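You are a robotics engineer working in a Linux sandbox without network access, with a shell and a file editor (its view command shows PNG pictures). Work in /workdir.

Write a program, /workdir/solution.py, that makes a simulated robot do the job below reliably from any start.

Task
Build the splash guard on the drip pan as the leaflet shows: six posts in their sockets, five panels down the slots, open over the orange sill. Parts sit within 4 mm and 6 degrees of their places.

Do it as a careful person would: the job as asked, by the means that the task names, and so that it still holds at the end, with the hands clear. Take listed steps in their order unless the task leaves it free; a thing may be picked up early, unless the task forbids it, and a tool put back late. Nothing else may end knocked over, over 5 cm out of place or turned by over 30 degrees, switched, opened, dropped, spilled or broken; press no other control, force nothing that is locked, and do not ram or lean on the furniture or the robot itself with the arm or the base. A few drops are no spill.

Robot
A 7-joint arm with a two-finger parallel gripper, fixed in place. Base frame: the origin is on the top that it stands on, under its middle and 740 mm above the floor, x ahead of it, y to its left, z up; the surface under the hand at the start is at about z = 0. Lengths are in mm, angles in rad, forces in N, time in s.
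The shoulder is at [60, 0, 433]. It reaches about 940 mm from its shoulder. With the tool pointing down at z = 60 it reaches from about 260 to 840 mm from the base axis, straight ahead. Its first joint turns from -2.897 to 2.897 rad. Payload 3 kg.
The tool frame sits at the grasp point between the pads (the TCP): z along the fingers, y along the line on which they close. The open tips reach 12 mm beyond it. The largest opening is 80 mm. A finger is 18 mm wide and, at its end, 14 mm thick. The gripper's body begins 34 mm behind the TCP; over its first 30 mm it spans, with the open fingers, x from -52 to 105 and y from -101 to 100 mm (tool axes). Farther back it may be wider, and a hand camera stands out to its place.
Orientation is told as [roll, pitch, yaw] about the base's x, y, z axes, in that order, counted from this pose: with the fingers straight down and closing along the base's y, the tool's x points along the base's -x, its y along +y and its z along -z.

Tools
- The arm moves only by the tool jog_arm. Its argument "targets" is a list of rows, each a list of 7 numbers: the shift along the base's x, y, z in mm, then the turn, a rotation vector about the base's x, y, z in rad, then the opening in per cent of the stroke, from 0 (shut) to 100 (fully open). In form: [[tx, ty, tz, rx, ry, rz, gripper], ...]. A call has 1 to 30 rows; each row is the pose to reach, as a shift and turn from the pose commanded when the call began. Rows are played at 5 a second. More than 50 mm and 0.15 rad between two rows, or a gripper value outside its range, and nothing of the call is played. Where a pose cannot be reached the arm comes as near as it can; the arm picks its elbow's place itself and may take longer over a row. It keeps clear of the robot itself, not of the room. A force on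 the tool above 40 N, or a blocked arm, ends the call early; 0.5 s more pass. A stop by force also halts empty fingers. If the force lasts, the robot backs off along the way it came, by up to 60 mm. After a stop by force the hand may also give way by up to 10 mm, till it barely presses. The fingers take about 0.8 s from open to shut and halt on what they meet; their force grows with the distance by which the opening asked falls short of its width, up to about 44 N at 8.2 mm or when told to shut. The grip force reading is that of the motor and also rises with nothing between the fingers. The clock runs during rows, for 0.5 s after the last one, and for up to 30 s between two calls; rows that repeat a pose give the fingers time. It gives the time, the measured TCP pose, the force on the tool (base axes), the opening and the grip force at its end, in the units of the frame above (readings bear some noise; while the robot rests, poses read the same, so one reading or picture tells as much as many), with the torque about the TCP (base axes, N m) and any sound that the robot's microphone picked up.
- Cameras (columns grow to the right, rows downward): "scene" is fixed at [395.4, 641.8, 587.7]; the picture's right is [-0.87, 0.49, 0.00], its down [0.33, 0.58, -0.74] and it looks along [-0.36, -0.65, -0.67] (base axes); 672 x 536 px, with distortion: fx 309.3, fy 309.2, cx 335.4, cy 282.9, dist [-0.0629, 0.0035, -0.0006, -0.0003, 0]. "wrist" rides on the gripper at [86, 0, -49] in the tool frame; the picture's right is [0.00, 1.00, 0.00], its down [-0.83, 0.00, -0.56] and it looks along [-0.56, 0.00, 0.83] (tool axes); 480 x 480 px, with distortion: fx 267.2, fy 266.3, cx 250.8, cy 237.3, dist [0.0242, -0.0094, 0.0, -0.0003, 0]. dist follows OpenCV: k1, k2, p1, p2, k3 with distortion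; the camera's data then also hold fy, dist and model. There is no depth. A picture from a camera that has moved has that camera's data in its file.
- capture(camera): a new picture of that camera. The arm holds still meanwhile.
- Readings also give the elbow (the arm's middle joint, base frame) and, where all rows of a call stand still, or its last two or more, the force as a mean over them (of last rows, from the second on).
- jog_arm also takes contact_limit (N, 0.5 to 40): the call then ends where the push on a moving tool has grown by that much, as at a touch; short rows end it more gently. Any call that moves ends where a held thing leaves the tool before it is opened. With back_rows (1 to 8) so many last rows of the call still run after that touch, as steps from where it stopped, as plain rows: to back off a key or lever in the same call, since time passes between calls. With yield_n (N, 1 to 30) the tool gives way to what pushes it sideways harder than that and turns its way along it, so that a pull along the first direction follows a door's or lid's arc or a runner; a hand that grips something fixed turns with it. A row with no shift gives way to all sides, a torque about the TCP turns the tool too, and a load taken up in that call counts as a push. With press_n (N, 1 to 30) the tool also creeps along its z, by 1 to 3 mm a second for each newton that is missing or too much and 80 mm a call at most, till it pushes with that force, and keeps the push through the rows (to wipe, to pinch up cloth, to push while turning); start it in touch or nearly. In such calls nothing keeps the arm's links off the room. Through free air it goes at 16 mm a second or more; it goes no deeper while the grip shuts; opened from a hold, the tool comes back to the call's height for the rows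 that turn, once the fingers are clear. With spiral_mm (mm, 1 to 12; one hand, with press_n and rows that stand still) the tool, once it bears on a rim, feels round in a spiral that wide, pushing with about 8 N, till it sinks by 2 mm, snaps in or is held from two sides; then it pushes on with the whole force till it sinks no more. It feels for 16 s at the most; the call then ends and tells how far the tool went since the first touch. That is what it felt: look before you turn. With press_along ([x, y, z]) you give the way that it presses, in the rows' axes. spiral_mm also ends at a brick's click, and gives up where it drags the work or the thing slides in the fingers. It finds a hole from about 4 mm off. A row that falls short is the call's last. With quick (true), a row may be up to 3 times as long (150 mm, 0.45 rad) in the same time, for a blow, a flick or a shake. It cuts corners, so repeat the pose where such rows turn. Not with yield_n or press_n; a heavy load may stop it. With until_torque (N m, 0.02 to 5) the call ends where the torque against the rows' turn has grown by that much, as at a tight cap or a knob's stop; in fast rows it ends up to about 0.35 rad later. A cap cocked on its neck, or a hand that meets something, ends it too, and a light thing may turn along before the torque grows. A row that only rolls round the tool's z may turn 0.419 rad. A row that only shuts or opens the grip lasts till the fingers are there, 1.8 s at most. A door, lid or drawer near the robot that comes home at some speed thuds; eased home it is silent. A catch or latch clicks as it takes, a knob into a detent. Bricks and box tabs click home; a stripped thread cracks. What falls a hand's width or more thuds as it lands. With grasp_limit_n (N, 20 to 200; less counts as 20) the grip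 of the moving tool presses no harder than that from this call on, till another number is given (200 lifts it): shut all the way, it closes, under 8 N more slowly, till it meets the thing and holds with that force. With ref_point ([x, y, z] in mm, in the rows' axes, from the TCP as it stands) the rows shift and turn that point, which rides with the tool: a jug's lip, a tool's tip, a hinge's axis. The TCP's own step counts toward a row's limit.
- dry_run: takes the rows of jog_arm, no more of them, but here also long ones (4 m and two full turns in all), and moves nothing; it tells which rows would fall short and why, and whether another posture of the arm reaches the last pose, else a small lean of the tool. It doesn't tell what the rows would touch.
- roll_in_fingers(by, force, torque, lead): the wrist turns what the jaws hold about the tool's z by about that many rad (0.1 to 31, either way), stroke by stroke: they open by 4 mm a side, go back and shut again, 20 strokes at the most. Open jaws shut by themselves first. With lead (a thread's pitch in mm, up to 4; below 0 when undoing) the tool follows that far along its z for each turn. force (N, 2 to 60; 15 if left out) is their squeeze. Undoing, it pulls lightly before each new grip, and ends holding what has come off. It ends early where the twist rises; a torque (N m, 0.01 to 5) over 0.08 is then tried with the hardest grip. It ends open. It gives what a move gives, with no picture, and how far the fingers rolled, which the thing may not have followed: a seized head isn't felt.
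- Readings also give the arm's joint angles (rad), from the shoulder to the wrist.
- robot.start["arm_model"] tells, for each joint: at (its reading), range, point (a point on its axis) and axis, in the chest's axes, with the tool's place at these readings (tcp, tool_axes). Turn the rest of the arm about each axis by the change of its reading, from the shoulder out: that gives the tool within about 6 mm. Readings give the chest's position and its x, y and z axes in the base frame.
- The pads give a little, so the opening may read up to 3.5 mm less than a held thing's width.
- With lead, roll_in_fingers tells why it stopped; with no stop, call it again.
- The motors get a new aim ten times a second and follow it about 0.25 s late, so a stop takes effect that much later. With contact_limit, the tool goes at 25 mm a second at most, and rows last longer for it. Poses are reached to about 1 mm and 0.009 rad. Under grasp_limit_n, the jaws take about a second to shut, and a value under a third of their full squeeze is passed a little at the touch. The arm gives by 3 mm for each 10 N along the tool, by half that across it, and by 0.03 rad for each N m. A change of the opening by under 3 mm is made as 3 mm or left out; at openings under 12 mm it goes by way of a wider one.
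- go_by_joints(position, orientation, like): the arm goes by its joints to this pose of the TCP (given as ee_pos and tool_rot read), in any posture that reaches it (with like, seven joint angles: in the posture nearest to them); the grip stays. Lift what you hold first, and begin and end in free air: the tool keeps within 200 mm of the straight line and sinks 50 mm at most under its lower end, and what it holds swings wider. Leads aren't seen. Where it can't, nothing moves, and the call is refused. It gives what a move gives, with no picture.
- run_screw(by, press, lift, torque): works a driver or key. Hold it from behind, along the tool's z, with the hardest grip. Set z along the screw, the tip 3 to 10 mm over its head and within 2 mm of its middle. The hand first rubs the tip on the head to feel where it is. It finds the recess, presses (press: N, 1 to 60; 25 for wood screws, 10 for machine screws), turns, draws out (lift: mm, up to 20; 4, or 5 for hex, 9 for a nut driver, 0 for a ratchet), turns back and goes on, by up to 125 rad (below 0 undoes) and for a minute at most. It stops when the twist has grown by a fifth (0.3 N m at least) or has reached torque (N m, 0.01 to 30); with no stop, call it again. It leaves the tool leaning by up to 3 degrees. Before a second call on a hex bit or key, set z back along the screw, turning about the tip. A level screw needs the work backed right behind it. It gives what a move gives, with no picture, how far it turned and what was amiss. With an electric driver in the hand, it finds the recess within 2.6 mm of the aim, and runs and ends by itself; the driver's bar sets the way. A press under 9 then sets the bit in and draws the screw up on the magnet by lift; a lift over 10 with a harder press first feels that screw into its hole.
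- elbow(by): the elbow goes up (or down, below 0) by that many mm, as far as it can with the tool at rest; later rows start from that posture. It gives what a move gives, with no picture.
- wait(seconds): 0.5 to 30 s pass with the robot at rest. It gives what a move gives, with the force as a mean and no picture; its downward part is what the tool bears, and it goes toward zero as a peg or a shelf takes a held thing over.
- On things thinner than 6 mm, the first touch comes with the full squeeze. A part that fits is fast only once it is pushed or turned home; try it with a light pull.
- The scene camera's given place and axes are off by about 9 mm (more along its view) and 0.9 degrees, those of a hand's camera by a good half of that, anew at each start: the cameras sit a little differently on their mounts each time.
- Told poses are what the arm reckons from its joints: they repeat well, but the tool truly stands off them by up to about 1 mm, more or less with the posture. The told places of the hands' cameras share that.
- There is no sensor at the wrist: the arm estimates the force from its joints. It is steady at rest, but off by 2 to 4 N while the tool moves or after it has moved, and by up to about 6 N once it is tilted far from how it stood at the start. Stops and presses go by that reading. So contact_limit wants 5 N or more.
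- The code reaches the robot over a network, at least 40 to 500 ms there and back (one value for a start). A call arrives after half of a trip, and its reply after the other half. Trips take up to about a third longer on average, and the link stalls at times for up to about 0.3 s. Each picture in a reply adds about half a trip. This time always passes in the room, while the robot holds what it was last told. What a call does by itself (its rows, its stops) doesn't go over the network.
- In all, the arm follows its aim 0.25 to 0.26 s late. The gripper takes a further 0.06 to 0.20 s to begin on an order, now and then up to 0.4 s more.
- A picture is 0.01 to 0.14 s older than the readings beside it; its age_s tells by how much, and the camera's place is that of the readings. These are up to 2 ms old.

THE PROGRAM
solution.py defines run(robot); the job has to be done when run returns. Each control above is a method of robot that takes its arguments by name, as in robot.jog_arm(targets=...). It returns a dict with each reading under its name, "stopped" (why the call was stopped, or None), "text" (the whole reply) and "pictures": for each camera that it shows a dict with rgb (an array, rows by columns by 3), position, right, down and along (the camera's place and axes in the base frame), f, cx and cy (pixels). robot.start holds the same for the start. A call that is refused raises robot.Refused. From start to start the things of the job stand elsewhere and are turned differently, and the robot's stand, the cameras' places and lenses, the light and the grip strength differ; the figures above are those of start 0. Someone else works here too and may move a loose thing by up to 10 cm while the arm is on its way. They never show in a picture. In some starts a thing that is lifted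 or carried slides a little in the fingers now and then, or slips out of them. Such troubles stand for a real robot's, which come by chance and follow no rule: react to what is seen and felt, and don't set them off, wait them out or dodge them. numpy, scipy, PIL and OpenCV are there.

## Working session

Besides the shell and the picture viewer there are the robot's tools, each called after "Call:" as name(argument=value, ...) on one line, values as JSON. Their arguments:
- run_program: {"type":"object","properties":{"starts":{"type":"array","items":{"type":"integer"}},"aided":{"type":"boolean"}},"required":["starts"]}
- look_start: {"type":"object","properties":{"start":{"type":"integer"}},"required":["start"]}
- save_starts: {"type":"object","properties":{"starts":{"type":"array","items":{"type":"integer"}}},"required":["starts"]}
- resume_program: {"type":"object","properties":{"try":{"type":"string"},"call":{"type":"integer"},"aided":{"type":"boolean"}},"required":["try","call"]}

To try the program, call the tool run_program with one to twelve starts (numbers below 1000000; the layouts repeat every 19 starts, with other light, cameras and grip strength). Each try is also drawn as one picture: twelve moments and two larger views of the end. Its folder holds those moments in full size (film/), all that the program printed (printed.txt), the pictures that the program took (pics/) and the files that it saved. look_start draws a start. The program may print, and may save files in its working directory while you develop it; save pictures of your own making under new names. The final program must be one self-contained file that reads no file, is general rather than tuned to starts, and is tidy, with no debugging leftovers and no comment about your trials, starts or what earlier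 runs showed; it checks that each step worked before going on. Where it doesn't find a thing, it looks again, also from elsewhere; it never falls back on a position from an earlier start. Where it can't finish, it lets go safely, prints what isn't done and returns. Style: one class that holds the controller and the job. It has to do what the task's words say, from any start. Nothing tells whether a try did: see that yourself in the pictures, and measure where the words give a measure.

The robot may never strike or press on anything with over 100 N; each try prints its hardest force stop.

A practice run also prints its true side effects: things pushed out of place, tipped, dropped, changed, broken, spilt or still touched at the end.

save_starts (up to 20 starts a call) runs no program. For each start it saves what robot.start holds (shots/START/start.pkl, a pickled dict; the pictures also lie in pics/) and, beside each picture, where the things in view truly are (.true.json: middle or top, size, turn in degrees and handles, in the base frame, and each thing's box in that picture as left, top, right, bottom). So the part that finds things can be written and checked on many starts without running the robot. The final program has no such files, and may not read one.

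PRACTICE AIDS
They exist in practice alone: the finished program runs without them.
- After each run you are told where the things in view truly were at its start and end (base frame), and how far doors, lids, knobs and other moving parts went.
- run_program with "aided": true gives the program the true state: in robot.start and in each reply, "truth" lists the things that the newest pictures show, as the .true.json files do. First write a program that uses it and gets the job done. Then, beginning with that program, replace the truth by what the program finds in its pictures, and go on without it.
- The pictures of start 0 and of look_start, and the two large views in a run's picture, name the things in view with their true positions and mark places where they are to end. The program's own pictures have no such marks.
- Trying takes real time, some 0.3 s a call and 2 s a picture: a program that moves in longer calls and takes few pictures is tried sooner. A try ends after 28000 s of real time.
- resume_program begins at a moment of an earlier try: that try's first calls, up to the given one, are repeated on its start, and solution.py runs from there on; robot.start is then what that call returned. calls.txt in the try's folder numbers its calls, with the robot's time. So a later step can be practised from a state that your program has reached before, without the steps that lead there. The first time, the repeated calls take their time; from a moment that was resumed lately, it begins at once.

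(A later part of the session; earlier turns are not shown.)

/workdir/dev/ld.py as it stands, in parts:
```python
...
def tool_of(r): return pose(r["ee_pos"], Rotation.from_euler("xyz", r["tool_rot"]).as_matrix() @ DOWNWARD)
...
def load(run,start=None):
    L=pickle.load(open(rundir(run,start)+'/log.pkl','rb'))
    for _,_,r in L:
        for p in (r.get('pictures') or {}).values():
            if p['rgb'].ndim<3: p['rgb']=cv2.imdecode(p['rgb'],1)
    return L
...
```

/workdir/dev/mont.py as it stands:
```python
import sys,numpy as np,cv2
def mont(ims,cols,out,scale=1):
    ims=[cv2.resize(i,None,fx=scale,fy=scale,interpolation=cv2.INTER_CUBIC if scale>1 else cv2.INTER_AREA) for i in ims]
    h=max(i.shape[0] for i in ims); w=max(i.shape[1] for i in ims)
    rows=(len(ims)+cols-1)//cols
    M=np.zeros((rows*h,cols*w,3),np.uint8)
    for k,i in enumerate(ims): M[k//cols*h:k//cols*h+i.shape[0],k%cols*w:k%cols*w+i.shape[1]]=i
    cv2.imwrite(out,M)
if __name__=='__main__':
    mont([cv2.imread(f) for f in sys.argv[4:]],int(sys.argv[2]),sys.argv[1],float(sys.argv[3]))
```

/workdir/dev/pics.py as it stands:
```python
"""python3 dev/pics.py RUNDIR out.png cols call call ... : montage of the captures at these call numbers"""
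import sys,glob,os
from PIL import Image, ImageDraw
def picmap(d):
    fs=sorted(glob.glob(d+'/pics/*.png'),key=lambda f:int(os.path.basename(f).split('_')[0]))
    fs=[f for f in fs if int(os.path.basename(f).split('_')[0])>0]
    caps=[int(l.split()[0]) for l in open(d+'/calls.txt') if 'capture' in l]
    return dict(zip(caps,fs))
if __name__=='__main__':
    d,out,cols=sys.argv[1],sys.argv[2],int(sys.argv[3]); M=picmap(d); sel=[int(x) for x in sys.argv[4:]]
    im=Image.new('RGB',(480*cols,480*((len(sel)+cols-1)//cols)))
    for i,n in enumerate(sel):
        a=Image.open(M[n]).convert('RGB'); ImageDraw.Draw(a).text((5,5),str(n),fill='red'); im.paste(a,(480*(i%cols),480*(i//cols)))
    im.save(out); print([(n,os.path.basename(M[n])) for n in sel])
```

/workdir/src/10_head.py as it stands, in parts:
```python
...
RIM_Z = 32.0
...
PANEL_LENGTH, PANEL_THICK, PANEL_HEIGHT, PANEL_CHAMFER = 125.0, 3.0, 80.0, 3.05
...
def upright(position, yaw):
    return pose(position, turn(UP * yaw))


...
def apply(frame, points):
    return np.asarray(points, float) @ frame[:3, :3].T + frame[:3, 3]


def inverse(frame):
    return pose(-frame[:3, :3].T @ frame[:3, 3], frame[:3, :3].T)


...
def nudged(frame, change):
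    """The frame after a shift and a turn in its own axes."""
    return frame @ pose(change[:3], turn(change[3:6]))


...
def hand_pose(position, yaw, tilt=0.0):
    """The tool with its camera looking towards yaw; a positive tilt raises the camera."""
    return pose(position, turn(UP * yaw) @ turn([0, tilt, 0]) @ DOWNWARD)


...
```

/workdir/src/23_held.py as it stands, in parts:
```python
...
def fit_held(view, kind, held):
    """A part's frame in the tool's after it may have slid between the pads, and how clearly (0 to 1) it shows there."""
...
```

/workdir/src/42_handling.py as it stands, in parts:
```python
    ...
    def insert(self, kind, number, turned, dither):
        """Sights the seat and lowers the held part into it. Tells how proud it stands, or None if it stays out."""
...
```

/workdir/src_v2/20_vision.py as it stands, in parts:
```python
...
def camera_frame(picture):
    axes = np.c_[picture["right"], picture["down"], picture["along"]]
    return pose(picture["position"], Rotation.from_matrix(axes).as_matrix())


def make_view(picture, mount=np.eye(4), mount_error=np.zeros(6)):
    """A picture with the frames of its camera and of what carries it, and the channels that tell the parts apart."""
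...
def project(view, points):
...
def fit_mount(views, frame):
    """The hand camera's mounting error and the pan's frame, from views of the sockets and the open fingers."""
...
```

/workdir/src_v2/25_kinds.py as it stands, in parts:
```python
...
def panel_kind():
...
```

View /workdir/m1035b.png

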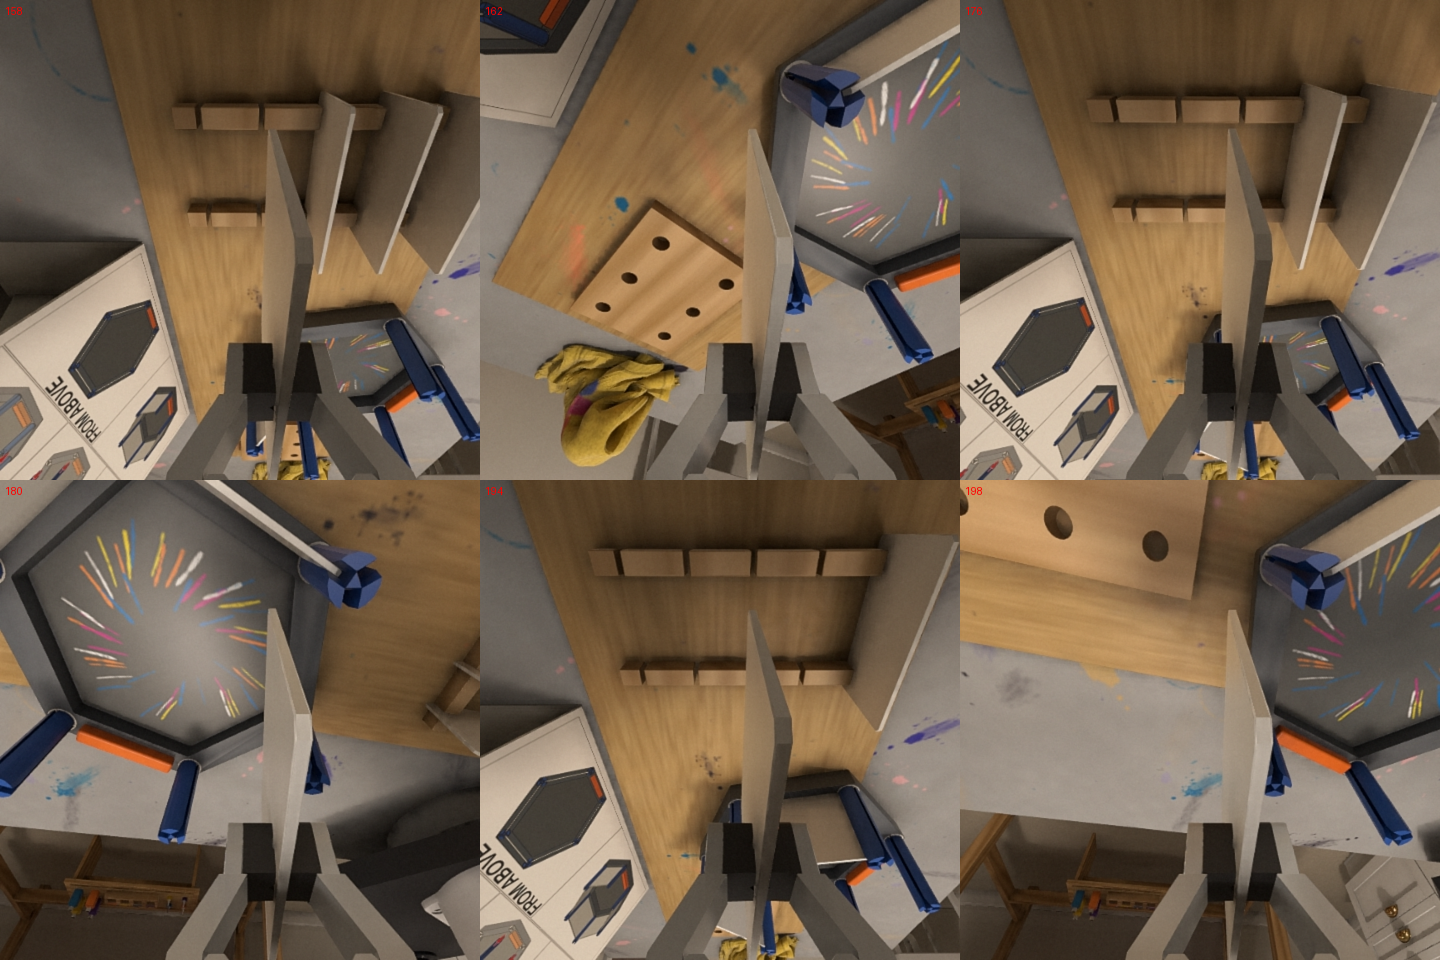

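Call:
save_starts(starts=[1035])

```text
shots/1035: start.pkl, pics/000_scene.true.json, pics/000_wrist.true.json
```

```bash
cd /workdir && sed -n 80,330p src/20_vision.py; cat dev/t_held2.py
```

```text
def segment(a, b, outward, count):
    a, b = np.asarray(a, float), np.asarray(b, float)
    return outline(a + np.outer((np.arange(count) + 0.5) / count, b - a), (b - a) / np.linalg.norm(b - a), outward)


def arc(radius, angles, height=0.0):
    return outline(radius * heading(angles) + UP * height, heading(np.asarray(angles) + np.pi / 2), heading(angles))


def moved(frame, edge):
    edge = edge @ frame[:3, :3].T
    edge[:, 0] += frame[:3, 3]
    return edge


def edge_means(values, edges):
    """From rows of values for the samples of all the edges, the mean over each edge."""
    counts = np.array([len(edge) for edge in edges])
    return np.add.reduceat(values, np.cumsum(counts) - counts, axis=1) / counts


def find_edges(view, image, edge, reach, contrast):
    """Where the picture shows each sample of the edge: pixels, normals and which were found.

    In an image of several channels any change of colour counts, whichever side is the brighter.
    """
    pixels = project(view, edge[:, 0])
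    run = project(view, edge[:, 0] + 0.1 * edge[:, 1]) - pixels
    normals = run[:, ::-1] * (1, -1) / (np.linalg.norm(run, axis=1, keepdims=True) + 1e-9)
    side = ((project(view, edge[:, 0] + 0.1 * edge[:, 2]) - pixels) * normals).sum(1, keepdims=True)
    normals = np.where(side < 0, -normals, normals)
    offsets = np.arange(-reach - 1.5, reach + 1.6, 0.25)
    profile = sample(image, pixels[:, None] + offsets[:, None] * normals[:, None])
    drop = -4 * ndimage.gaussian_filter1d(profile, 2.5, axis=1, order=1, mode="nearest")
    if image.ndim == 3:
        drop = np.sqrt((drop ** 2).mean(2))
    best = 6 + (drop * (1 - 0.4 * (offsets / reach) ** 2))[:, 6:-6].argmax(1)
    rows = np.arange(len(edge))
    for _ in range(3):
        best += (drop[rows, best + 1] > drop[rows, best]).astype(int) - (drop[rows, best - 1] > drop[rows, best])
    before, peak, after = drop[rows, best - 1], drop[rows, best], drop[rows, best + 1]
    bend = np.minimum(before - 2 * peak + after, -1e-6)
    offset = offsets[best] + 0.25 * np.clip(0.5 * (before - after) / bend, -1, 1)
    pixels = pixels + offset[:, None] * normals
    return pixels, normals, (peak > contrast) & (np.abs(offset) < reach) & in_picture(view, pixels)


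def fit_edges(view, image, edge, frame, spread, reaches, contrast=2.0):
    """Moves the frame till its edge lies on the picture's.

    spread tells how far each of its six freedoms is expected to be off. Returns the frame and, for each
    sample of the edge, whether the picture bears it out.
    """
    spread = np.r_[spread, 0.3]
    change = np.zeros(7)
    for reach in reaches:
        pixels, normals, found = find_edges(view, image, moved(nudged(frame, change * spread), edge), reach, contrast)

        def misses(trial):
            seen = project(view, apply(nudged(frame, trial * spread), edge[:, 0]))
            return ((seen - pixels) * normals).sum(1) + trial[6] * spread[6]

        def residuals(trial):
            miss = misses(trial)[found] / 0.5
            scale = max(reach / 2, 1.0)
            return np.r_[np.sign(miss) * scale * np.sqrt(np.log1p((miss / scale) ** 2)), trial]

        change = least_squares(residuals, change, max_nfev=12).x
    return nudged(frame, change * spread), found & (np.abs(misses(change)) < 0.9)


# ---------------------------------------------------------------- the pan
# Its frame lies in the middle of the rim's plane; socket k is at k * 60 degrees, the sill between sockets 5 and 0.

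SOCKETS = [upright(SOCKET_CIRCLE * heading(k * np.pi / 3), k * np.pi / 3) for k in range(6)]
SOCKET_PLACES = np.array([socket[:3, 3] for socket in SOCKETS])
SILL = np.linspace(SOCKET_PLACES[5], SOCKET_PLACES[0], 12)[2:-2] + 14 * UP
DISC_SAMPLES = 32
DISCS = np.concatenate([moved(socket, arc(DISC_RADIUS, np.arange(DISC_SAMPLES) * 2 * np.pi / DISC_SAMPLES))
                        for socket in SOCKETS])


def disc_scores(view, grid, step):
    """How much each grid point looks like a white disc with a dark hole."""
    flat, covered = rectify(view, np.log(view.gray + 10), grid)
    radius = np.linalg.norm(plan_grid(pose(), 16, 16, step), axis=2)
    template = cv2.GaussianBlur(((radius < DISC_RADIUS) & (radius > 7)).astype(np.float32), (0, 0), 1.5 / step)
    return match(flat, template, 0.12) * covered


def sill_scores(view, frame):
    """For each side of the pan, the share of it that is orange."""
    shares = np.linspace(0.25, 0.75, 9)[:, None, None]
    points = SOCKET_PLACES * (1 - shares) + np.roll(SOCKET_PLACES, 1, 0) * shares + 10 * UP
    pixels = project(view, apply(frame, points))
    return (sample(cv2.dilate(view.is_orange, np.ones((3, 3))), pixels) * in_picture(view, pixels)).mean(0)


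def search_pan(view, centre, half, slack, least):
    """The pan's rough frame from its sill and at least that many sockets, or posts in them; or None."""
    step = 2.0
    grid = plan_grid(pose((centre[0], centre[1], RIM_Z)), half, half, step)
    score = disc_scores(view, grid, step)
    found = [(grid[spot], score[spot]) for spot in peaks(score, 20 / step, 0.3, 40)]
    tops = spot_post_tops(view, (centre[0], centre[1], RIM_Z + POST_BODY), half, 16, 1.5)
    found += [(top[:3, 3] - POST_BODY * UP, mark) for top, mark in tops]
    if len(found) < least:
        return None
    places, marks = map(np.array, zip(*found))
    best, best_mark = None, 0.0
    for a in places:
        for b in places[np.abs(np.linalg.norm(places - a, axis=1) - SOCKET_CIRCLE) < slack]:
            yaw = math.atan2(*(b - a)[1::-1]) - 2 * np.pi / 3
            frame = upright((a + b) / 2 - SOCKET_CIRCLE * math.cos(np.pi / 6) * heading(yaw + np.pi / 6), yaw)
            distances = np.linalg.norm(apply(frame, SOCKET_PLACES)[:, None] - places, axis=2)
            near, nearest = distances.min(1) < 1.5 * slack, distances.argmin(1)
            if near.sum() < least:
                continue
            frame = align(SOCKET_PLACES[near], places[nearest[near]])
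            sill = sill_scores(view, frame)
            mark = marks[nearest[near]].sum() + 2 * sill.max()
            if sill.max() > 0.5 and mark > best_mark:
                best, best_mark = frame @ upright((0, 0, 0), sill.argmax() * np.pi / 3), mark
    return best


def align(model, seen, weights=None):
    """The upright frame that lays the model's points on those seen."""
    middles = [np.average(points, 0, weights) for points in (model, seen)]
    a, b = (model - middles[0]) @ (1, 1j, 0), (seen - middles[1]) @ (1, 1j, 0)
    yaw = np.angle(np.average(b * a.conj(), weights=weights))
    return upright(middles[1] - turn(UP * yaw) @ middles[0], yaw)


def spot_sockets(view, frame, half):
    """The sockets that show near where the frame has them: their numbers and pixels."""
    numbers, pixels = [], []
    for k, socket in enumerate(SOCKETS):
        grid = plan_grid(frame @ socket, half + 16, half + 16, 1.0)
        score = disc_scores(view, grid, 1.0)[16:-16, 16:-16]
        for spot in peaks(score, 1, 0.45, 1):
            pixel = project(view, grid[16:-16, 16:-16][spot])
            if in_picture(view, pixel, 8):
                numbers.append(k)
                pixels.append(pixel)
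    return numbers, np.array(pixels).reshape(-1, 2)


def disc_samples(numbers):
    return DISCS.reshape(6, DISC_SAMPLES, 3, 3)[list(numbers)].reshape(-1, 3, 3)


FINGER_TIPS = np.concatenate([segment((9, side * 42, FINGER_TIP), (9, side * 49, FINGER_TIP), (0, 0, -1), 30)
                              for side in (-1, 1)])


def fit_mount(views, frame):
    """The hand camera's mounting error and the pan's frame, from views of the sockets and the open fingers."""
    spread = np.array([6, 6, 10, 0.012, 0.012, 0.012, 50, 50, 0.05, 0.004, 0.004, 0.3, 0.3, 3.0])
    spotted = [spot_sockets(view, frame, 26) for view in views]
    sights = [(view, numbers, pixels) for view, (numbers, pixels) in zip(views, spotted) if len(numbers) >= 2]
    if len(sights) < 3:
        return None

    def place(trial):
        for view in views:
            view.frame = nudged(view.told, trial[:6] * spread[:6])
        return nudged(frame, trial[6:12] * spread[6:12])

    def centre_misses(trial):
        pan = place(trial)
        return np.concatenate([(project(view, apply(pan, SOCKET_PLACES[numbers])) - pixels).ravel()
                               for view, numbers, pixels in sights] + [0.5 * trial])

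    def edges(trial):
        """Each edge with its view, its image, and by how many pixels it seems shifted."""
        pan, (bloom, tip_shift) = place(trial), trial[12:] * spread[12:]
        return ([(view, view.gray, moved(pan, disc_samples(numbers)), bloom) for view, numbers, _ in sights]
                + [(views[0], fingers, moved(views[0].tool, FINGER_TIPS), tip_shift)])

    def edge_misses(trial):
        misses = [((project(view, edge[:, 0]) - pixels) * normals).sum(1)[found] + shift
                  for (view, _, edge, shift), (pixels, normals, found) in zip(edges(trial), seen)]
        return np.concatenate(misses + [0.3 * trial])

    fingers = np.mean([view.gray for view in views], 0)
    change = least_squares(centre_misses, np.zeros(len(spread)), loss="soft_l1").x
    for tip_reach, loss in ((15.0, "soft_l1"), (4.0, "cauchy")):
        seen = [find_edges(view, image, edge, tip_reach if image is fingers else 2.5, 3.0)
                for view, image, edge, _ in edges(change)]
        result = least_squares(edge_misses, change, loss=loss, f_scale=0.4)
        change = result.x
    if np.percentile(np.abs(result.fun), 75) > 0.7:
        return None
    return change[:6] * spread[:6], place(change)


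# ---------------------------------------------------------------- posts
# A post's frame lies in the middle of its top, z up along it, x through one of its three slots.

THIRDS = [upright((0, 0, 0), k * 2 * np.pi / 3) for k in range(3)]


def post_top_outline():
    lip = math.sqrt(POST_RADIUS ** 2 - NOTCH_HALF ** 2)
    first = math.asin(NOTCH_HALF / POST_RADIUS) + 0.12
    third = np.concatenate([arc(POST_RADIUS - 0.1, np.linspace(first, 2 * np.pi / 3 - first, 10)),
                            segment((4, NOTCH_HALF, 0), (lip - 0.7, NOTCH_HALF, 0), (0, -1, 0), 6),
                            segment((4, -NOTCH_HALF, 0), (lip - 0.7, -NOTCH_HALF, 0), (0, 1, 0), 6),
                            segment((CORE_RADIUS, -2, 0), (CORE_RADIUS, 2, 0), (1, 0, 0), 3)])
    return np.concatenate([moved(frame, third) for frame in THIRDS])


POST_TOP = post_top_outline()


def post_top_template(yaw, step):
    points = plan_grid(upright((0, 0, 0), -yaw), 14, 14, step)
    depth = POST_RADIUS - np.linalg.norm(points, axis=2)
    for frame in THIRDS:
        local = apply(frame, points)
        depth = np.minimum(depth, np.maximum(CORE_RADIUS - local[..., 0], np.abs(local[..., 1]) - NOTCH_HALF))
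    return np.clip(0.5 + depth / (1.5 * step), 0, 1)


def spot_post_tops(view, centre, half, most, step=1.0):
    """Frames and marks of the post tops that show at the centre's height around it, best first."""
    grid = plan_grid(pose(centre), half + 14, half + 14, step)
    flat, covered = rectify(view, np.maximum(view.blue, 0), grid)
    yaws = np.arange(20) * np.pi / 30
    scores = np.array([match(flat, post_top_template(yaw, step), 4.0) for yaw in yaws]) * covered
    inner = round(14 / step)
    scores, grid = scores[:, inner:-inner, inner:-inner], grid[inner:-inner, inner:-inner]
    best = scores.max(0)
    return [(upright(grid[spot], yaws[scores[:, spot[0], spot[1]].argmax()]), best[spot])
            for spot in peaks(best, 24 / step, 0.5, most)]


def fit_post_top(view, frame):
    """The top's exact frame at the given height, and the share of its outline that shows."""
    frame, borne = fit_edges(view, view.blue, POST_TOP, frame, (3, 3, 0.01, 1e-4, 1e-4, 0.2), (3.0, 2.0, 1.5), 1.5)
    return frame, borne.mean()


def search_holder(views, centre, half):
    """The frame of the holder's grid of posts (x either way along it) and the share of them that shows blue."""
    step = 6.0
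    grid = plan_grid(pose((centre[0], centre[1], 0)), half, half, step)
    blue, seen = 0.0, 0.5
    for view in views:
        for height in (40, 56, 72, 88, 104):
import os; os.environ['OMP_NUM_THREADS']='1'; os.environ['OPENBLAS_NUM_THREADS']='1'
exec(open('/workdir/dev/ld.py').read())
import time
from multiprocessing import Pool
want=sys.argv[1]; NP=int(sys.argv[2]); runs=[tuple(map(int,a.split(':'))) for a in "19:22 19:23 19:24 19:25 19:26 13:19 13:20 13:24 19:21 19:52 20:32 20:40 20:28 20:29 20:71".split()]
cache=f'/tmp/held3_{want}.pkl'; mid,low=(-51,-102) if want=='post' else (-40,-80)
if os.path.exists(cache): jobs=pickle.load(open(cache,'rb'))
else:
    jobs=[]
    for run,st in runs:
        L=load(run,st); S=shots(L); m=(mnt(L),calib(run,st)[0]); prev=None
        for note in pickle.load(open(rundir(run,st)+'/notes.pkl','rb')):
            if note[0]=='held':
                pic,tool,w,T=S[note[1]]
                first=any(L[k][2].get('gripper_width',0)>w+8 for k in range(note[1]-5,note[1]))
                if first: h=note[2].copy(); h[1,3]=0
                cs=[np.array(x['centre']) for x in (T or []) if want in x['name']]
                if (w>15)!=(want=='post') or not cs: continue
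                t=make_view(pic,*m).tool; e=min((apply(inverse(t@h),c)-(0,0,mid) for c in cs),key=np.linalg.norm)
                if np.linalg.norm(e[[0,2]])<2.2: jobs.append((run,st,note[1],pic,first,e,m,h))
    pickle.dump(jobs,open(cache,'wb'))
def f(j):
    run,st,n,pic,first,e,m,h=j
    view=make_view(pic,*m); sil,c=(post_silhouette,0.5) if want=='post' else (panel_silhouette,float(os.environ.get('C',0.15)))
    K=Record(silhouette=sil,contrast=c)
    def err(fr): return np.r_[(apply(inverse(h)@fr,(0,0,low))-(0,0,low)),np.degrees(gap(fr,h)[1])]
    t=time.process_time(); fr,sh=fit_held(view,K,h); t=time.process_time()-t
    rng=np.random.default_rng(n); out=[]
    for k in range(NP):
        p=pose(rng.uniform(-1,1,3)*(4,0,4),turn([0,rng.uniform(-.07,.07),0]))
        out.append(err(fit_held(view,K,p@h)[0]))
    return st,n,first,err(fr),sh,t,out
with Pool(2) as p: RR=p.map(f,jobs)
pc=lambda x:np.percentile(np.abs(x),[50,80,95,100]).round(1)
for first in (True,False):
    R=[r for r in RR if r[2]==first]; e=np.array([r[3] for r in R]); P=np.array([o for r in R for o in r[6]]).reshape(-1,4)
    print('lift ' if first else 'hover',len(R),'same: x',pc(e[:,0]),'y',pc(e[:,1]),'z',pc(e[:,2]),'turn',pc(e[:,3]),'mark',np.percentile([r[4] for r in R],[0,5,50]).round(2),'t',np.mean([r[5] for r in R]).round(2))
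    if NP: print('      perturbed: x',pc(P[:,0]),'z',pc(P[:,2]),'turn',pc(P[:,3]))
print([(r[0],r[1],r[3].round(0).tolist()) for r in RR if abs(r[3][0])>3.5 or r[3][3]>3])
```

```bash
cd /workdir && head -30 runs/076_start1035/calls.txt | tr '\n' ';'; cat > dev/un.py <<'EOF'
"""helpers for unaided runs (pictures + json only)"""
exec(open('/workdir/dev/ld.py').read())
import json
from pics import picmap
def upic(f):
    p=json.load(open(f[:-4]+'.json')); p['rgb']=cv2.imread(f)[:,:,::-1].copy(); return p
def umount(start):
    s=pickle.load(open(f'/workdir/shots/{start}/start.pkl','rb'))
    return inverse(tool_of(s))@camera_frame(s['pictures']['wrist'])
def ucalib(d,mount,pan):
    M=picmap(d); V={n:make_view(upic(M[n]),mount) for n in M if n<45 and 'wrist' in M[n]}
    ns=sorted(V)
    for i in range(len(ns)-3):
        q=[V[n] for n in ns[i:i+4]]
        if max(np.linalg.norm(v.tool[:3,3]-q[0].tool[:3,3]) for v in q)<8: return fit_mount(q,pan)
EOF
python3 - <<'EOF'
exec(open('/workdir/dev/un.py').read())
d='/workdir/runs/076_start1035'; m=umount(1035); print(m)
for s in sorted(glob.glob('/workdir/shots/*'))[:6]: print(umount(s.split('/')[-1])[:3,3])
me,pan=ucalib(d,m,upright((484,162,RIM_Z),np.radians(-154+300))); print(me[:3],me[3:]*1000,pan[:3,3]); print(nudged(m,me)[:3,3])
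pickle.dump((m,me),open('/tmp/m1035.pkl','wb'))
EOF
grep -h '^mount' runs/*/printed.txt | cut -d']' -f1 | sort -u | tr -d '[,' | awk '{print $2}' | sort -n | tr '\n' ' '
```

```text
1 0.1 s capture;2 0.3 s capture;3 2.7 s go_by_joints;4 4.7 s go_by_joints;5 4.8 s capture;6 7.3 s go_by_joints;7 9.2 s go_by_joints;8 9.3 s capture;9 10.9 s go_by_joints;10 11.1 s capture;11 13.5 s go_by_joints;12 13.6 s capture;13 16.1 s go_by_joints;14 16.2 s capture;15 18.6 s go_by_joints;16 18.8 s capture;17 22.5 s go_by_joints;18 22.7 s capture;19 26.7 s go_by_joints;20 26.8 s dry_run;21 28.2 s jog_arm;22 28.4 s capture;23 29.9 s jog_arm;24 32.3 s jog_arm;25 33.6 s jog_arm;26 35.5 s jog_arm;27 35.6 s capture;28 38.1 s go_by_joints;29 38.2 s dry_run;30 39.7 s jog_arm;[[ -0.    -0.83  -0.56  86.3 ]
 [  1.    -0.     0.     0.8 ]
 [ -0.    -0.56   0.83 -48.63]
 [  0.     0.     0.     1.  ]]
[ 86.2    0.58 -48.8 ]
[ 86.2    0.77 -48.6 ]
[ 86.3    0.77 -48.6 ]
[ 86.3    0.8  -48.63]
[ 86.3    0.63 -48.8 ]
[ 85.9   0.7 -48.9]
[-9.35 -3.2   5.37] [-6.38  4.91 -0.54] [483.87 162.4   32.  ]
[ 85.92  -8.54 -42.37]
-9.7739 -6.7489 -4.669 -4.5289 -4.5241 -4.4285 -4.2282 -4.1059 -3.7223 -3.5866 -3.4229 -3.1041 -3.0356 -2.9918 -2.8371 -2.7603 -2.5303 -2.4877 -2.4297 -2.0674 -2.0228 -1.8868 -1.5134 -1.452 -1.3588 -1.3342 -1.2922 -1.2483 -1.1738 -1.0958 -1.0385 -0.9446 -0.8406 -0.7314 -0.5288 -0.4678 -0.4048 -0.1414 -0.0467 0.1066 0.2077 0.226 0.3868 0.4105 0.5592 0.8461 0.868 0.8853 0.9992 1.0409 1.4895 1.5741 1.5764 1.5922 1.7503 1.784 1.9688 2.3352 2.6477 2.6544 2.7124 2.718 2.7321 2.7826 2.9399 2.9559 2.9932 3.4354 3.6001 4.0042 4.1374 4.1915 4.3545 4.8717 4.8768 5.0279 5.2553 6.678 7.6147 
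```

```bash
cd /workdir && cat > dev/t_1035.py <<'EOF'
exec(open('/workdir/dev/un.py').read())
d='/workdir/runs/076_start1035'; m,me=pickle.load(open('/tmp/m1035.pkl','rb')); M=picmap(d); K=panel_kind()
def desc(h):
    g=inverse(h); return f"off {g[0,3]:6.1f} y {g[1,3]:5.1f} depth {g[2,3]:6.1f} tilt {np.degrees(np.arctan2(-g[0,2],-g[2,2])):6.1f}"
def draw(pic,view,h):
    im=bgr(pic,1.1); c=PANEL_CHAMFER; L=PANEL_LENGTH/2; H=PANEL_HEIGHT
    for y in (-1.5,1.5):
        P=np.array([(-L+c,y,0),(L-c,y,0),(L,y,-c),(L,y,c-H),(L-c,y,-H),(c-L,y,-H),(-L,y,c-H),(-L,y,-c)])
        cv2.polylines(im,[(project(view,apply(view.tool@h,P))*16).astype(np.int32)],True,(0,255,0),1,cv2.LINE_AA,4)
    return im
ims=[]
for off,ns in ((0,[158,162]),(0,[176,180]),(0,[194,198]),(float(sys.argv[1]),[n for n in sorted(M) if 212<=n<int(sys.argv[2])])):
    h=inverse(hand_pose((off,0,-9),0.0))
    for n in ns:
        pic=upic(M[n]); v=make_view(pic,m,me); f,mark=fit_held(v,K,h)
        if mark>0.33: h=f
        print(n,desc(f),round(float(mark),2))
        if n in (212,216,218,220,226,232): ims.append(draw(pic,v,f))
mont(ims,3,'/workdir/m1035c.png')
EOF
python3 dev/t_1035.py 12 330
```

```text
158 off   -1.0 y  -0.3 depth   -9.8 tilt   -0.1 0.59
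162 off   -1.0 y  -0.3 depth   -9.8 tilt   -0.1 0.48
176 off   -0.9 y  -0.2 depth   -9.2 tilt   -0.0 0.61
180 off   -0.6 y  -0.1 depth   -9.8 tilt    0.1 0.57
194 off   -1.2 y  -0.2 depth   -9.7 tilt    0.0 0.61
198 off   -1.1 y  -0.2 depth   -9.9 tilt    0.1 0.5
212 off   10.4 y  -0.2 depth   -9.6 tilt    0.3 0.43
216 off   13.0 y  -0.1 depth   -9.4 tilt    2.8 0.48
218 off   22.0 y  -0.2 depth   -9.8 tilt   -0.1 0.53
220 off   25.4 y   0.1 depth  -11.4 tilt   -0.8 0.52
226 off   25.7 y   0.2 depth  -12.7 tilt    0.7 0.54
232 off   25.2 y   0.6 depth  -13.2 tilt   -0.0 0.62
238 off   25.0 y   0.6 depth  -13.7 tilt   -0.0 0.62
244 off   25.6 y   0.6 depth  -13.4 tilt   -0.2 0.64
250 off   25.9 y   0.6 depth  -13.8 tilt   -0.2 0.61
256 off   26.0 y   0.7 depth  -13.7 tilt   -0.0 0.6
262 off   25.8 y   0.8 depth  -14.7 tilt   -0.1 0.6
269 off   23.3 y   0.9 depth  -13.0 tilt    2.7 0.5
273 off   26.0 y   0.9 depth  -14.3 tilt   -0.3 0.6
279 off   25.8 y   1.0 depth  -14.2 tilt   -0.3 0.64
285 off   26.0 y   0.9 depth  -14.3 tilt   -0.4 0.64
291 off   26.1 y   0.6 depth  -14.3 tilt   -0.5 0.61
298 off   25.8 y   0.7 depth  -14.2 tilt   -0.1 0.42
301 off   23.3 y   0.7 depth  -11.8 tilt    2.6 0.59
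305 off   26.0 y   0.4 depth  -15.7 tilt   -0.2 0.59
312 off   24.5 y   0.8 depth  -14.8 tilt    1.8 0.48
315 off   22.5 y   0.6 depth  -14.1 tilt    3.8 0.63
319 off   25.8 y   0.4 depth  -16.3 tilt    0.6 0.55
326 off   25.9 y   0.3 depth  -16.2 tilt   -0.6 0.47
329 off   21.2 y   0.4 depth  -15.4 tilt   -1.6 0.52
```

View /workdir/m1035c.png

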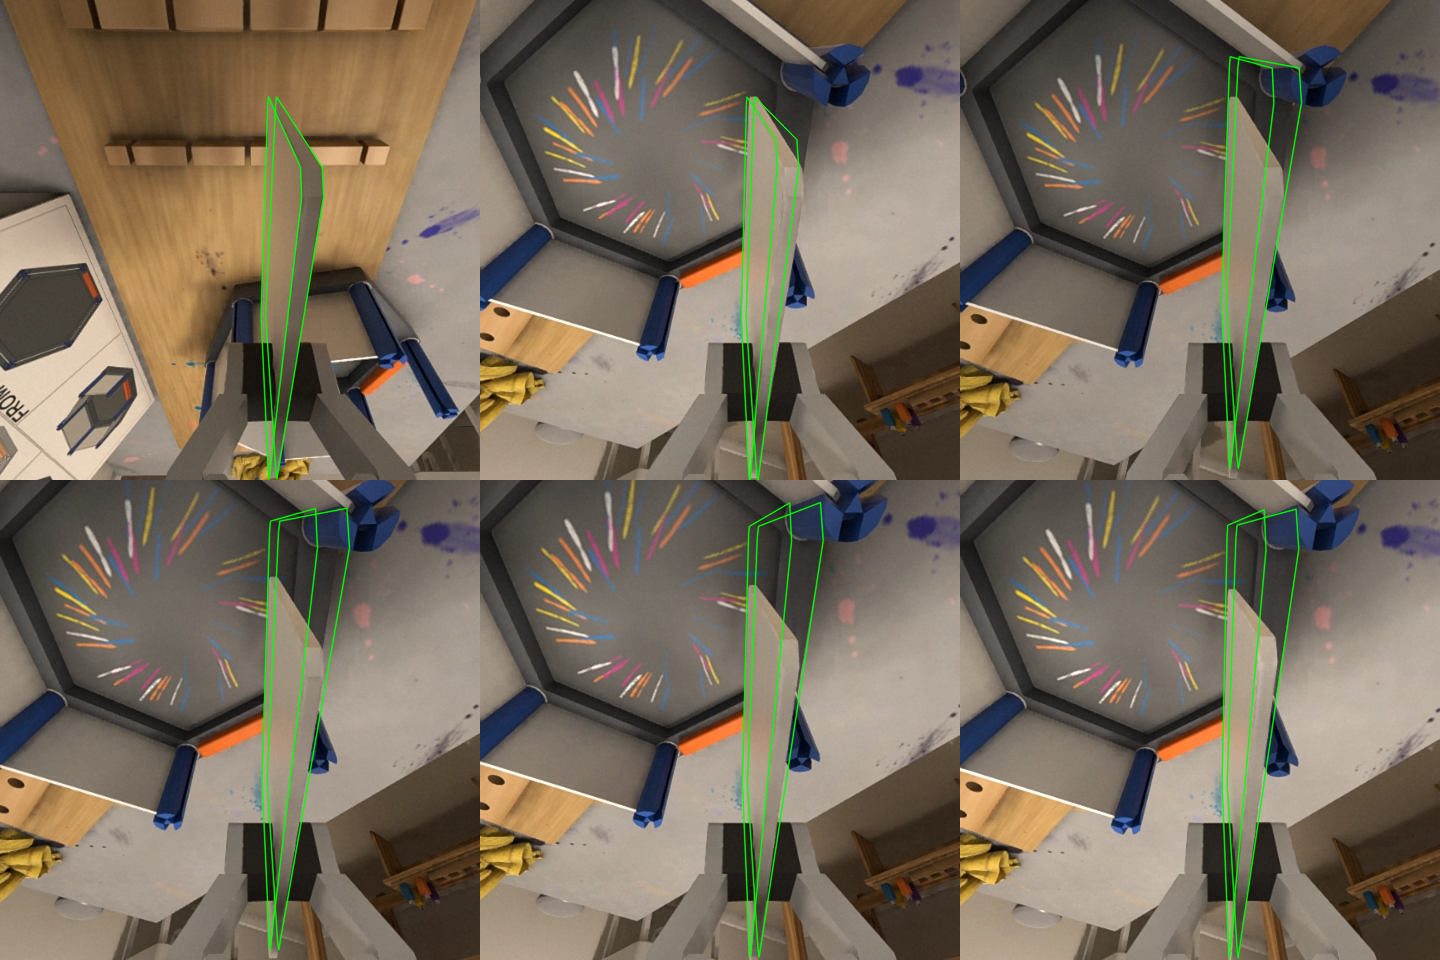

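```bash
cd /workdir && python3 - <<'EOF'
import sys; sys.path.insert(0,'dev')
from pics import picmap
from PIL import Image, ImageDraw
M=picmap('runs/076_start1035'); sel=[n for n in sorted(M) if 279<=n<=430][:24]
im=Image.new('RGB',(240*6,240*4))
for i,n in enumerate(sel):
    a=Image.open(M[n]).convert('RGB').resize((240,240)); ImageDraw.Draw(a).text((5,5),str(n),fill='red'); im.paste(a,(240*(i%6),240*(i//6)))
im.save('m1035d.png')
EOF
```

```text
(no output)
```

View /workdir/m1035d.png

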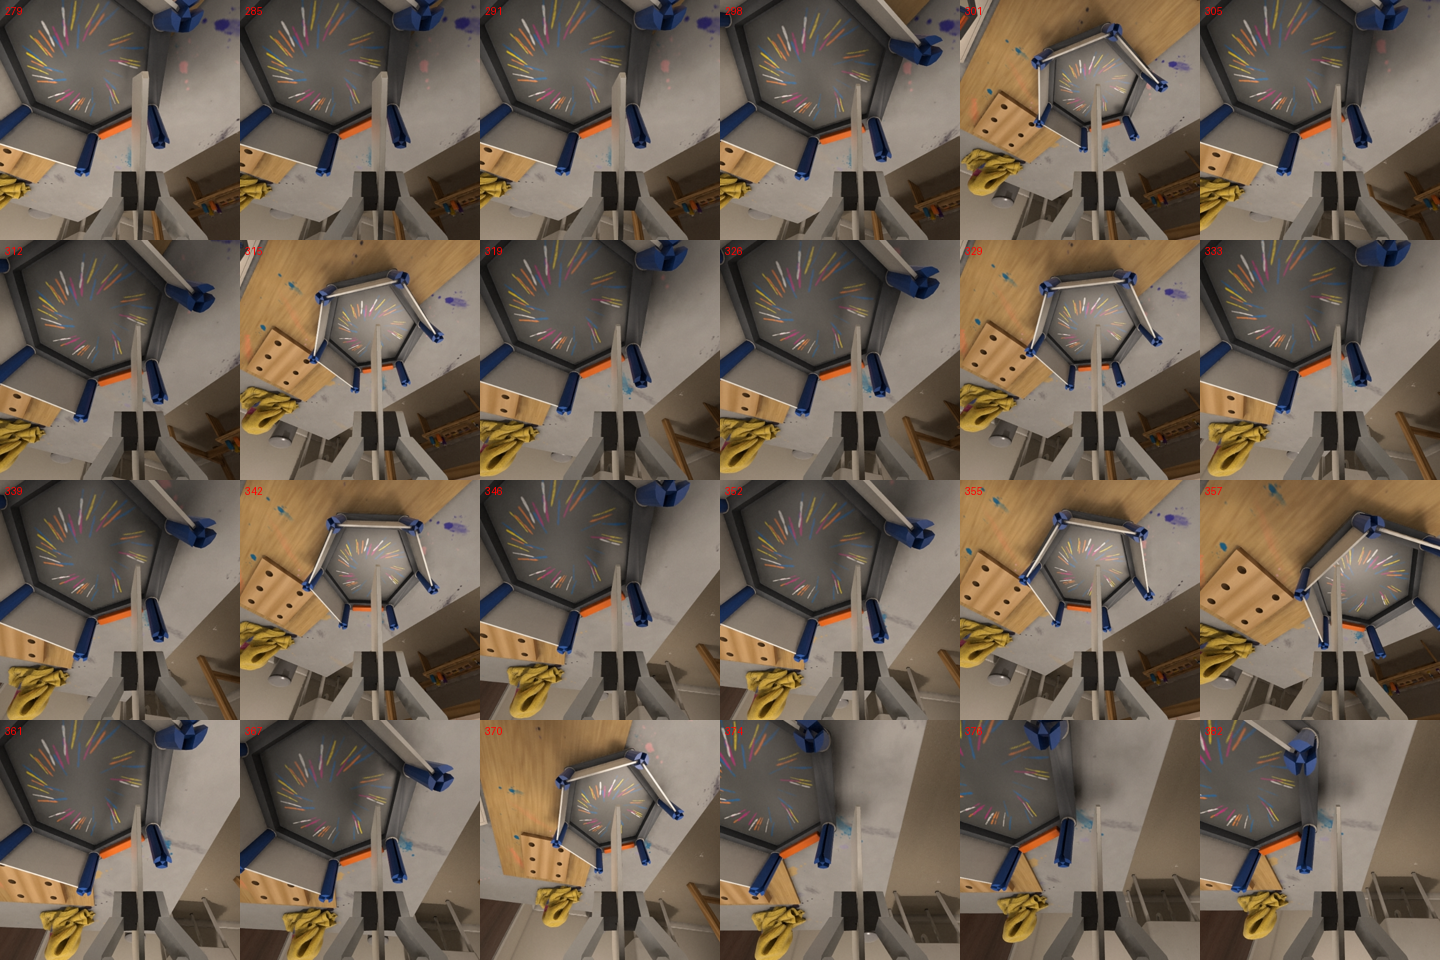

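```bash
cd /workdir; cp -r src src_v3; cat dev/footer.py; cat dev/xbase.py dev/inject.py; for d in runs/*; do [ -f $d/notes.pkl ] && [ -f $d/log.pkl ] && echo -n "$(basename $d | sed 's/_start/:/')=$(grep -m1 '^mount' $d/printed.txt | cut -d']' -f1 | tr -d '[,' | awk '{printf "%.0f",$2}') "; done; nproc
```

```text
import pickle as _pk, time as _tm, traceback as _tb
class _Spy:
    def __init__(s, robot):
        s._r = robot; s.start = robot.start; s.Refused = robot.Refused; s._log = [('start', {}, dict(robot.start))]; s._n = 0; s._notes = []
    def __getattr__(s, name):
        def f(**kw):
            try: r = getattr(s._r, name)(**kw)
            except s.Refused as e:
                print(f'  #REFUSED {name} {np.round(kw.get("like",[]),2)} {e}'); raise
            s._n += 1; s._log.append((name, kw, dict(r)))
            if 'ee_pos' in r:
                x = ''
                if name == 'go_by_joints': x = f" dq={np.abs(np.array(kw['like'])-r['joint angles']).max():.2f}"
                odd = [l for l in r['text'].split('\n') if any(w in l for w in ('leant', 'sound', 'heard', 'short', 'slid', 'left'))]
                print(f"  #{s._n} {name[:3]} t={r['time']} p={r['ee_pos']} F={r['wrist_force']} w={r['gripper_width']} q={np.round(r['joint angles'],2).tolist()}{x} {(r['stopped'] or '')[:60]}")
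                if name == 'elbow': print('ELBOW', s._n, kw)
                if odd: print('ODD', s._n, odd)
            else:
                print(f"  #{s._n} {name} {r['text'] if name!='capture' else kw}")
                if r.get('would fall short'): print('DRY', s._n, r['text'][:150])
            return r
        return f
def _trace(spy):
    G = GuardBuilder
    def wrap(owner, name, say):
        get, put = (globals().get, globals().__setitem__) if owner is None else (lambda n: getattr(owner, n, None), lambda n, v: setattr(owner, n, v))
        old = get(name)
        if old is None: return
        def new(*a, **k):
            before = {x: getattr(a[0], x) for x in ('pan', 'board')} if owner else None
            r = old(*a, **k)
            try:
                t = say(r, before, *a, **k)
                if t: print(f'{name}@{spy._n}', t)
            except Exception: print(_tb.format_exc())
            return r
        put(name, new)
    r1 = lambda x: np.round(np.asarray(x, float), 1).tolist()
    def rel(a, b):
        d = inverse(a) @ b; return f'{r1(d[:3,3])} {r1(np.degrees(turn_vector(d[:3,:3])))}'
    def held(r, _, view, kind, h):
        spy._notes.append(('held', spy._n, h, r[0])); low = np.array([0, 0, -90.])
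        return f'top {r1(r[0][:3,3]-h[:3,3])} low {r1(apply(r[0],low)-apply(h,low))} share {r[1]:.2f} tilt {np.degrees(np.arctan2(h[0,2],-h[2,2])):.0f} x {h[0,3]:.0f}'
    def loc(r, _, view, frame, half):
        if __import__('sys')._getframe(2).f_code.co_name in ('fetch', 'install'): return 'NONE' if r is None else rel(frame, r)
    wrap(None, 'fit_held', held)
    wrap(None, 'locate_post', loc); wrap(None, 'locate_panel', loc)
    wrap(G, 'calibrate', lambda r, b, s: print('mount', s.mount_error.round(4).tolist(), s.pan[:3,3].round(2), np.degrees(yaw_of(s.pan))))
    wrap(G, 'sight_corners', lambda r, b, s, *a: ' '.join(f'{k}:{r1((p-apply(s.pan,SOCKET_PLACES[k]))[:2])}' for k, p in r.items()) or 'none')
    wrap(G, 'find_pan', lambda r, b, s, *a: rel(b['pan'], s.pan))
    for n in ('survey_holder', 'survey_rack'): wrap(G, n, lambda r, b, s, *a: str([r1((inverse(s.board) @ f)[:2,3]) for f in r]))
    wrap(G, 'lower', lambda r, b, s, *a: f'press {r-OVERSHOOT:.1f}' if a[1:]==(14,) else ''); wrap(G, 'insert', lambda r, b, s, *a: 'OUT' if r is None else f'proud {r:.1f}'); wrap(G, 'put_back', lambda *a: 'done'); wrap(G, 'inspect', lambda r, b, s: f'{s.posts.placed} {s.panels.placed}')
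    def done(r, b, s, number):
        return f'== {"panel" if s.panels.placed else "post"} {number}'
    def truth(name):
        T = [x for _, _, r in spy._log[-12:] for x in r.get('truth') or [] if name in x['name'] and 3 < x['tilt'] < 177]
        return T and (T[-1]['centre'], T[-1]['tilt'], T[-1]['yaw'])
    wrap(None, 'search_fallen', lambda r, b, views, kind, *a: f"n={len(views)} {r[0] is not None and (r1(r[0][:3,3]), r1(np.degrees(Rotation.from_matrix(r[0][:3,:3]).as_euler('xyz'))))} mark {r[1]:.2f} truth {truth(kind.name)}")
    for n in ('pinch', 'stand_up', 'drag', 'shove', 'set_down', 'deepen'): wrap(G, n, lambda r, b, s, *a: f'w={s.width}')
    wrap(G, 'install', done)
_run = run
def run(robot):
    np.set_printoptions(suppress=True, precision=3, linewidth=200)
    spy = _Spy(robot); _trace(spy); t = _tm.process_time()
    try: _run(spy)
    except Exception: print(_tb.format_exc())
    finally:
        for i, (_n, _k, _r) in enumerate(spy._log):
            for _p in (_r.get('pictures') or {}).values() if i else ():
                _p['rgb'] = cv2.imencode('.jpg', _p['rgb'], [cv2.IMWRITE_JPEG_QUALITY, 98, cv2.IMWRITE_JPEG_SAMPLING_FACTOR, cv2.IMWRITE_JPEG_SAMPLING_FACTOR_444])[1]
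        _pk.dump(spy._log, open('log.pkl', 'wb')); _pk.dump(spy._notes, open('notes.pkl', 'wb'))
    print('cpu', round(_tm.process_time() - t)); print(' ' * 3000)

np.set_printoptions(suppress=True, precision=2, linewidth=200)
def restore(robot,board,pan,mount,posts,panels):
    st=robot.start
    if 'ee_pos' not in st:
        st=dict(robot.wait(seconds=0.5)); st['pictures']=robot.start['pictures']; st['arm_model']=robot.start.get('arm_model'); robot.start=st
    b=GuardBuilder(robot)
    b.board=upright((*board[:2],0),np.radians(board[2])); b.board_doubt=0; b.pan=upright((*pan[:2],32),np.radians(pan[2]+300))
    b.posts.placed.update(posts); b.panels.placed.update(panels); b.mount_error=np.array(mount,float); b.calibrated=True
    return b
def say(b,tag,name='panel',pic=False):
    r=b.robot.capture(camera='wrist'); T=[x for x in r.get('truth',[]) if name in x['name']]
    x=min(T,key=lambda x:np.linalg.norm(np.array(x['centre'])-b.tool[:3,3])) if T else {}
    print(tag,b.tool[:3,3].round(1),'w',b.width,'F',b.force,(b.stopped or '')[:40],'|',x.get('centre'),x.get('yaw'),x.get('tilt'),x.get('foot_top_z'))
def about(frame,point,vector):
    R=turn(vector); return pose(point+R@(frame[:3,3]-point),R@frame[:3,:3])
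class _Done(BaseException): pass
def _inject():
    G=GuardBuilder; glide,install=G.glide,G.install; n=[0]
    def g(s,*t,**o):
        import sys
        if s.held and len(t)==2 and sys._getframe(1).f_code.co_name=='fetch':
            for d in DROPS:
                if d[0]==s.held.kind.name and d[1]==len(s.held.kind.placed):
                    DROPS.remove(d)
                    if len(d)==2:
                        way=(sys._getframe(1).f_locals['seat']-t[1])[:3,3]@s.board[:3,:3]*RNG.uniform(.1,.9)
                        d+=(100,*way[:2]) if RNG.random()<.4 else (RNG.uniform(55,90),*(RNG.uniform(4,12)*heading(RNG.uniform(0,7)))[:2])
                    print('DROP',d[:2],np.round(d[2:]))
                    f=min(1,d[2]/100); top=pose(t[0][:3,3]*(1-f)+t[1][:3,3]*f,t[1][:3,:3])
                    end=shifted(top,s.board[:3,:3]@(d[3],d[4],0))
                    s.jog(t[0],top)
                    if np.hypot(d[3],d[4])>110:
                        ends=[pose(end[:3,3],turn(UP*a)@turn(s.board[:3,0]*(d+(0,))[5])@end[:3,:3]) for a in (0,.5,-.5)]; end=ends[s.travel_to_best([[e] for e in ends])]
                    rows=s.as_rows(s.rows_to([end],15)+[end]*4)
                    for r in rows[-6:]: r[6]=min(100,(s.held.kind.thickness+6)/.8)
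                    s.note(s.robot.jog_arm(targets=rows)); s.aim=s.tool; s.jog(shifted(s.aim,UP*max(0,215-s.aim[2,3]))); s.set_opening(0); raise Setback('DEV DROP')
        return glide(s,*t,**o)
    def i(s,number):
        r=install(s,number); n[0]+=1
        if n[0]>=STOP: raise _Done
        return r
    G.glide,G.install=g,i
    def loud(f):
        def w(s):
            try: return f(s)
            except (ValueError,cv2.error):
                import traceback; print(traceback.format_exc()); raise
        return w
    G.step,G.regain_footing=loud(G.step),loud(G.regain_footing)
def run(robot):
    global RNG,DROPS
    RNG=np.random.default_rng(int(robot.start['pictures']['wrist']['rgb'].sum()))
    DROPS=[(d,int(RNG.integers(6 if d=='post' else 5))) if isinstance(d,str) else d for d in DROPS]
    _inject()
    try:
        if not RESUME: return GuardBuilder(robot).build()
        b=restore(robot,*RESUME); b.opening=0 if b.width<2 else b.opening
        if 'experiment' in globals(): return experiment(b)
        b.regain_footing(); b.build()
    except _Done: print('STOPPED')
009:14=-4 009:2=2 012:14=-4 012:2=1 012:6=-1 013:19=-2 013:20=8 013:21= 013:24=-3 013:25= 019:22=-0 019:24=-3 019:25=-1 019:26=-2 019:27=3 020:28=5 020:31=-3 020:40=2 027:35=-10 027:37=-1 027:46=-2 027:48=4 027:50=-1 027:90=-0 028:6= 029:31= 031:21= 032:34= 035:33=3 035:43=4 035:59=3 036:59= 037:43= 041:49= 042:49= 043:38= 044:59= 045:59= 046:59= 051:100=3 051:101=-4 051:102=-1 051:103=3 051:105=-1 051:109=-1 051:115=1 051:116=4 052:102=-2 052:106=-1 053:106=-0 053:111=3 054:111= 055:117=-1 055:118=-4 055:119=0 055:120=-3 055:121=5 055:122=2 055:123=0 055:124=2 056:125=3 056:126=1 056:127=0 056:128=2 056:129=-3 056:130=-3 056:131=-1 056:132=1 056:133=1 056:134=3 056:135=2 056:138=3 057:127= 058:127=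 059:127= 060:138= 061:138= 063:133= 065:1019=-1 067:1024=-2 068:1024= 069:1024= 070:1024= 071:1024= 072:1024= 074:1024= 075:1024= 2
```

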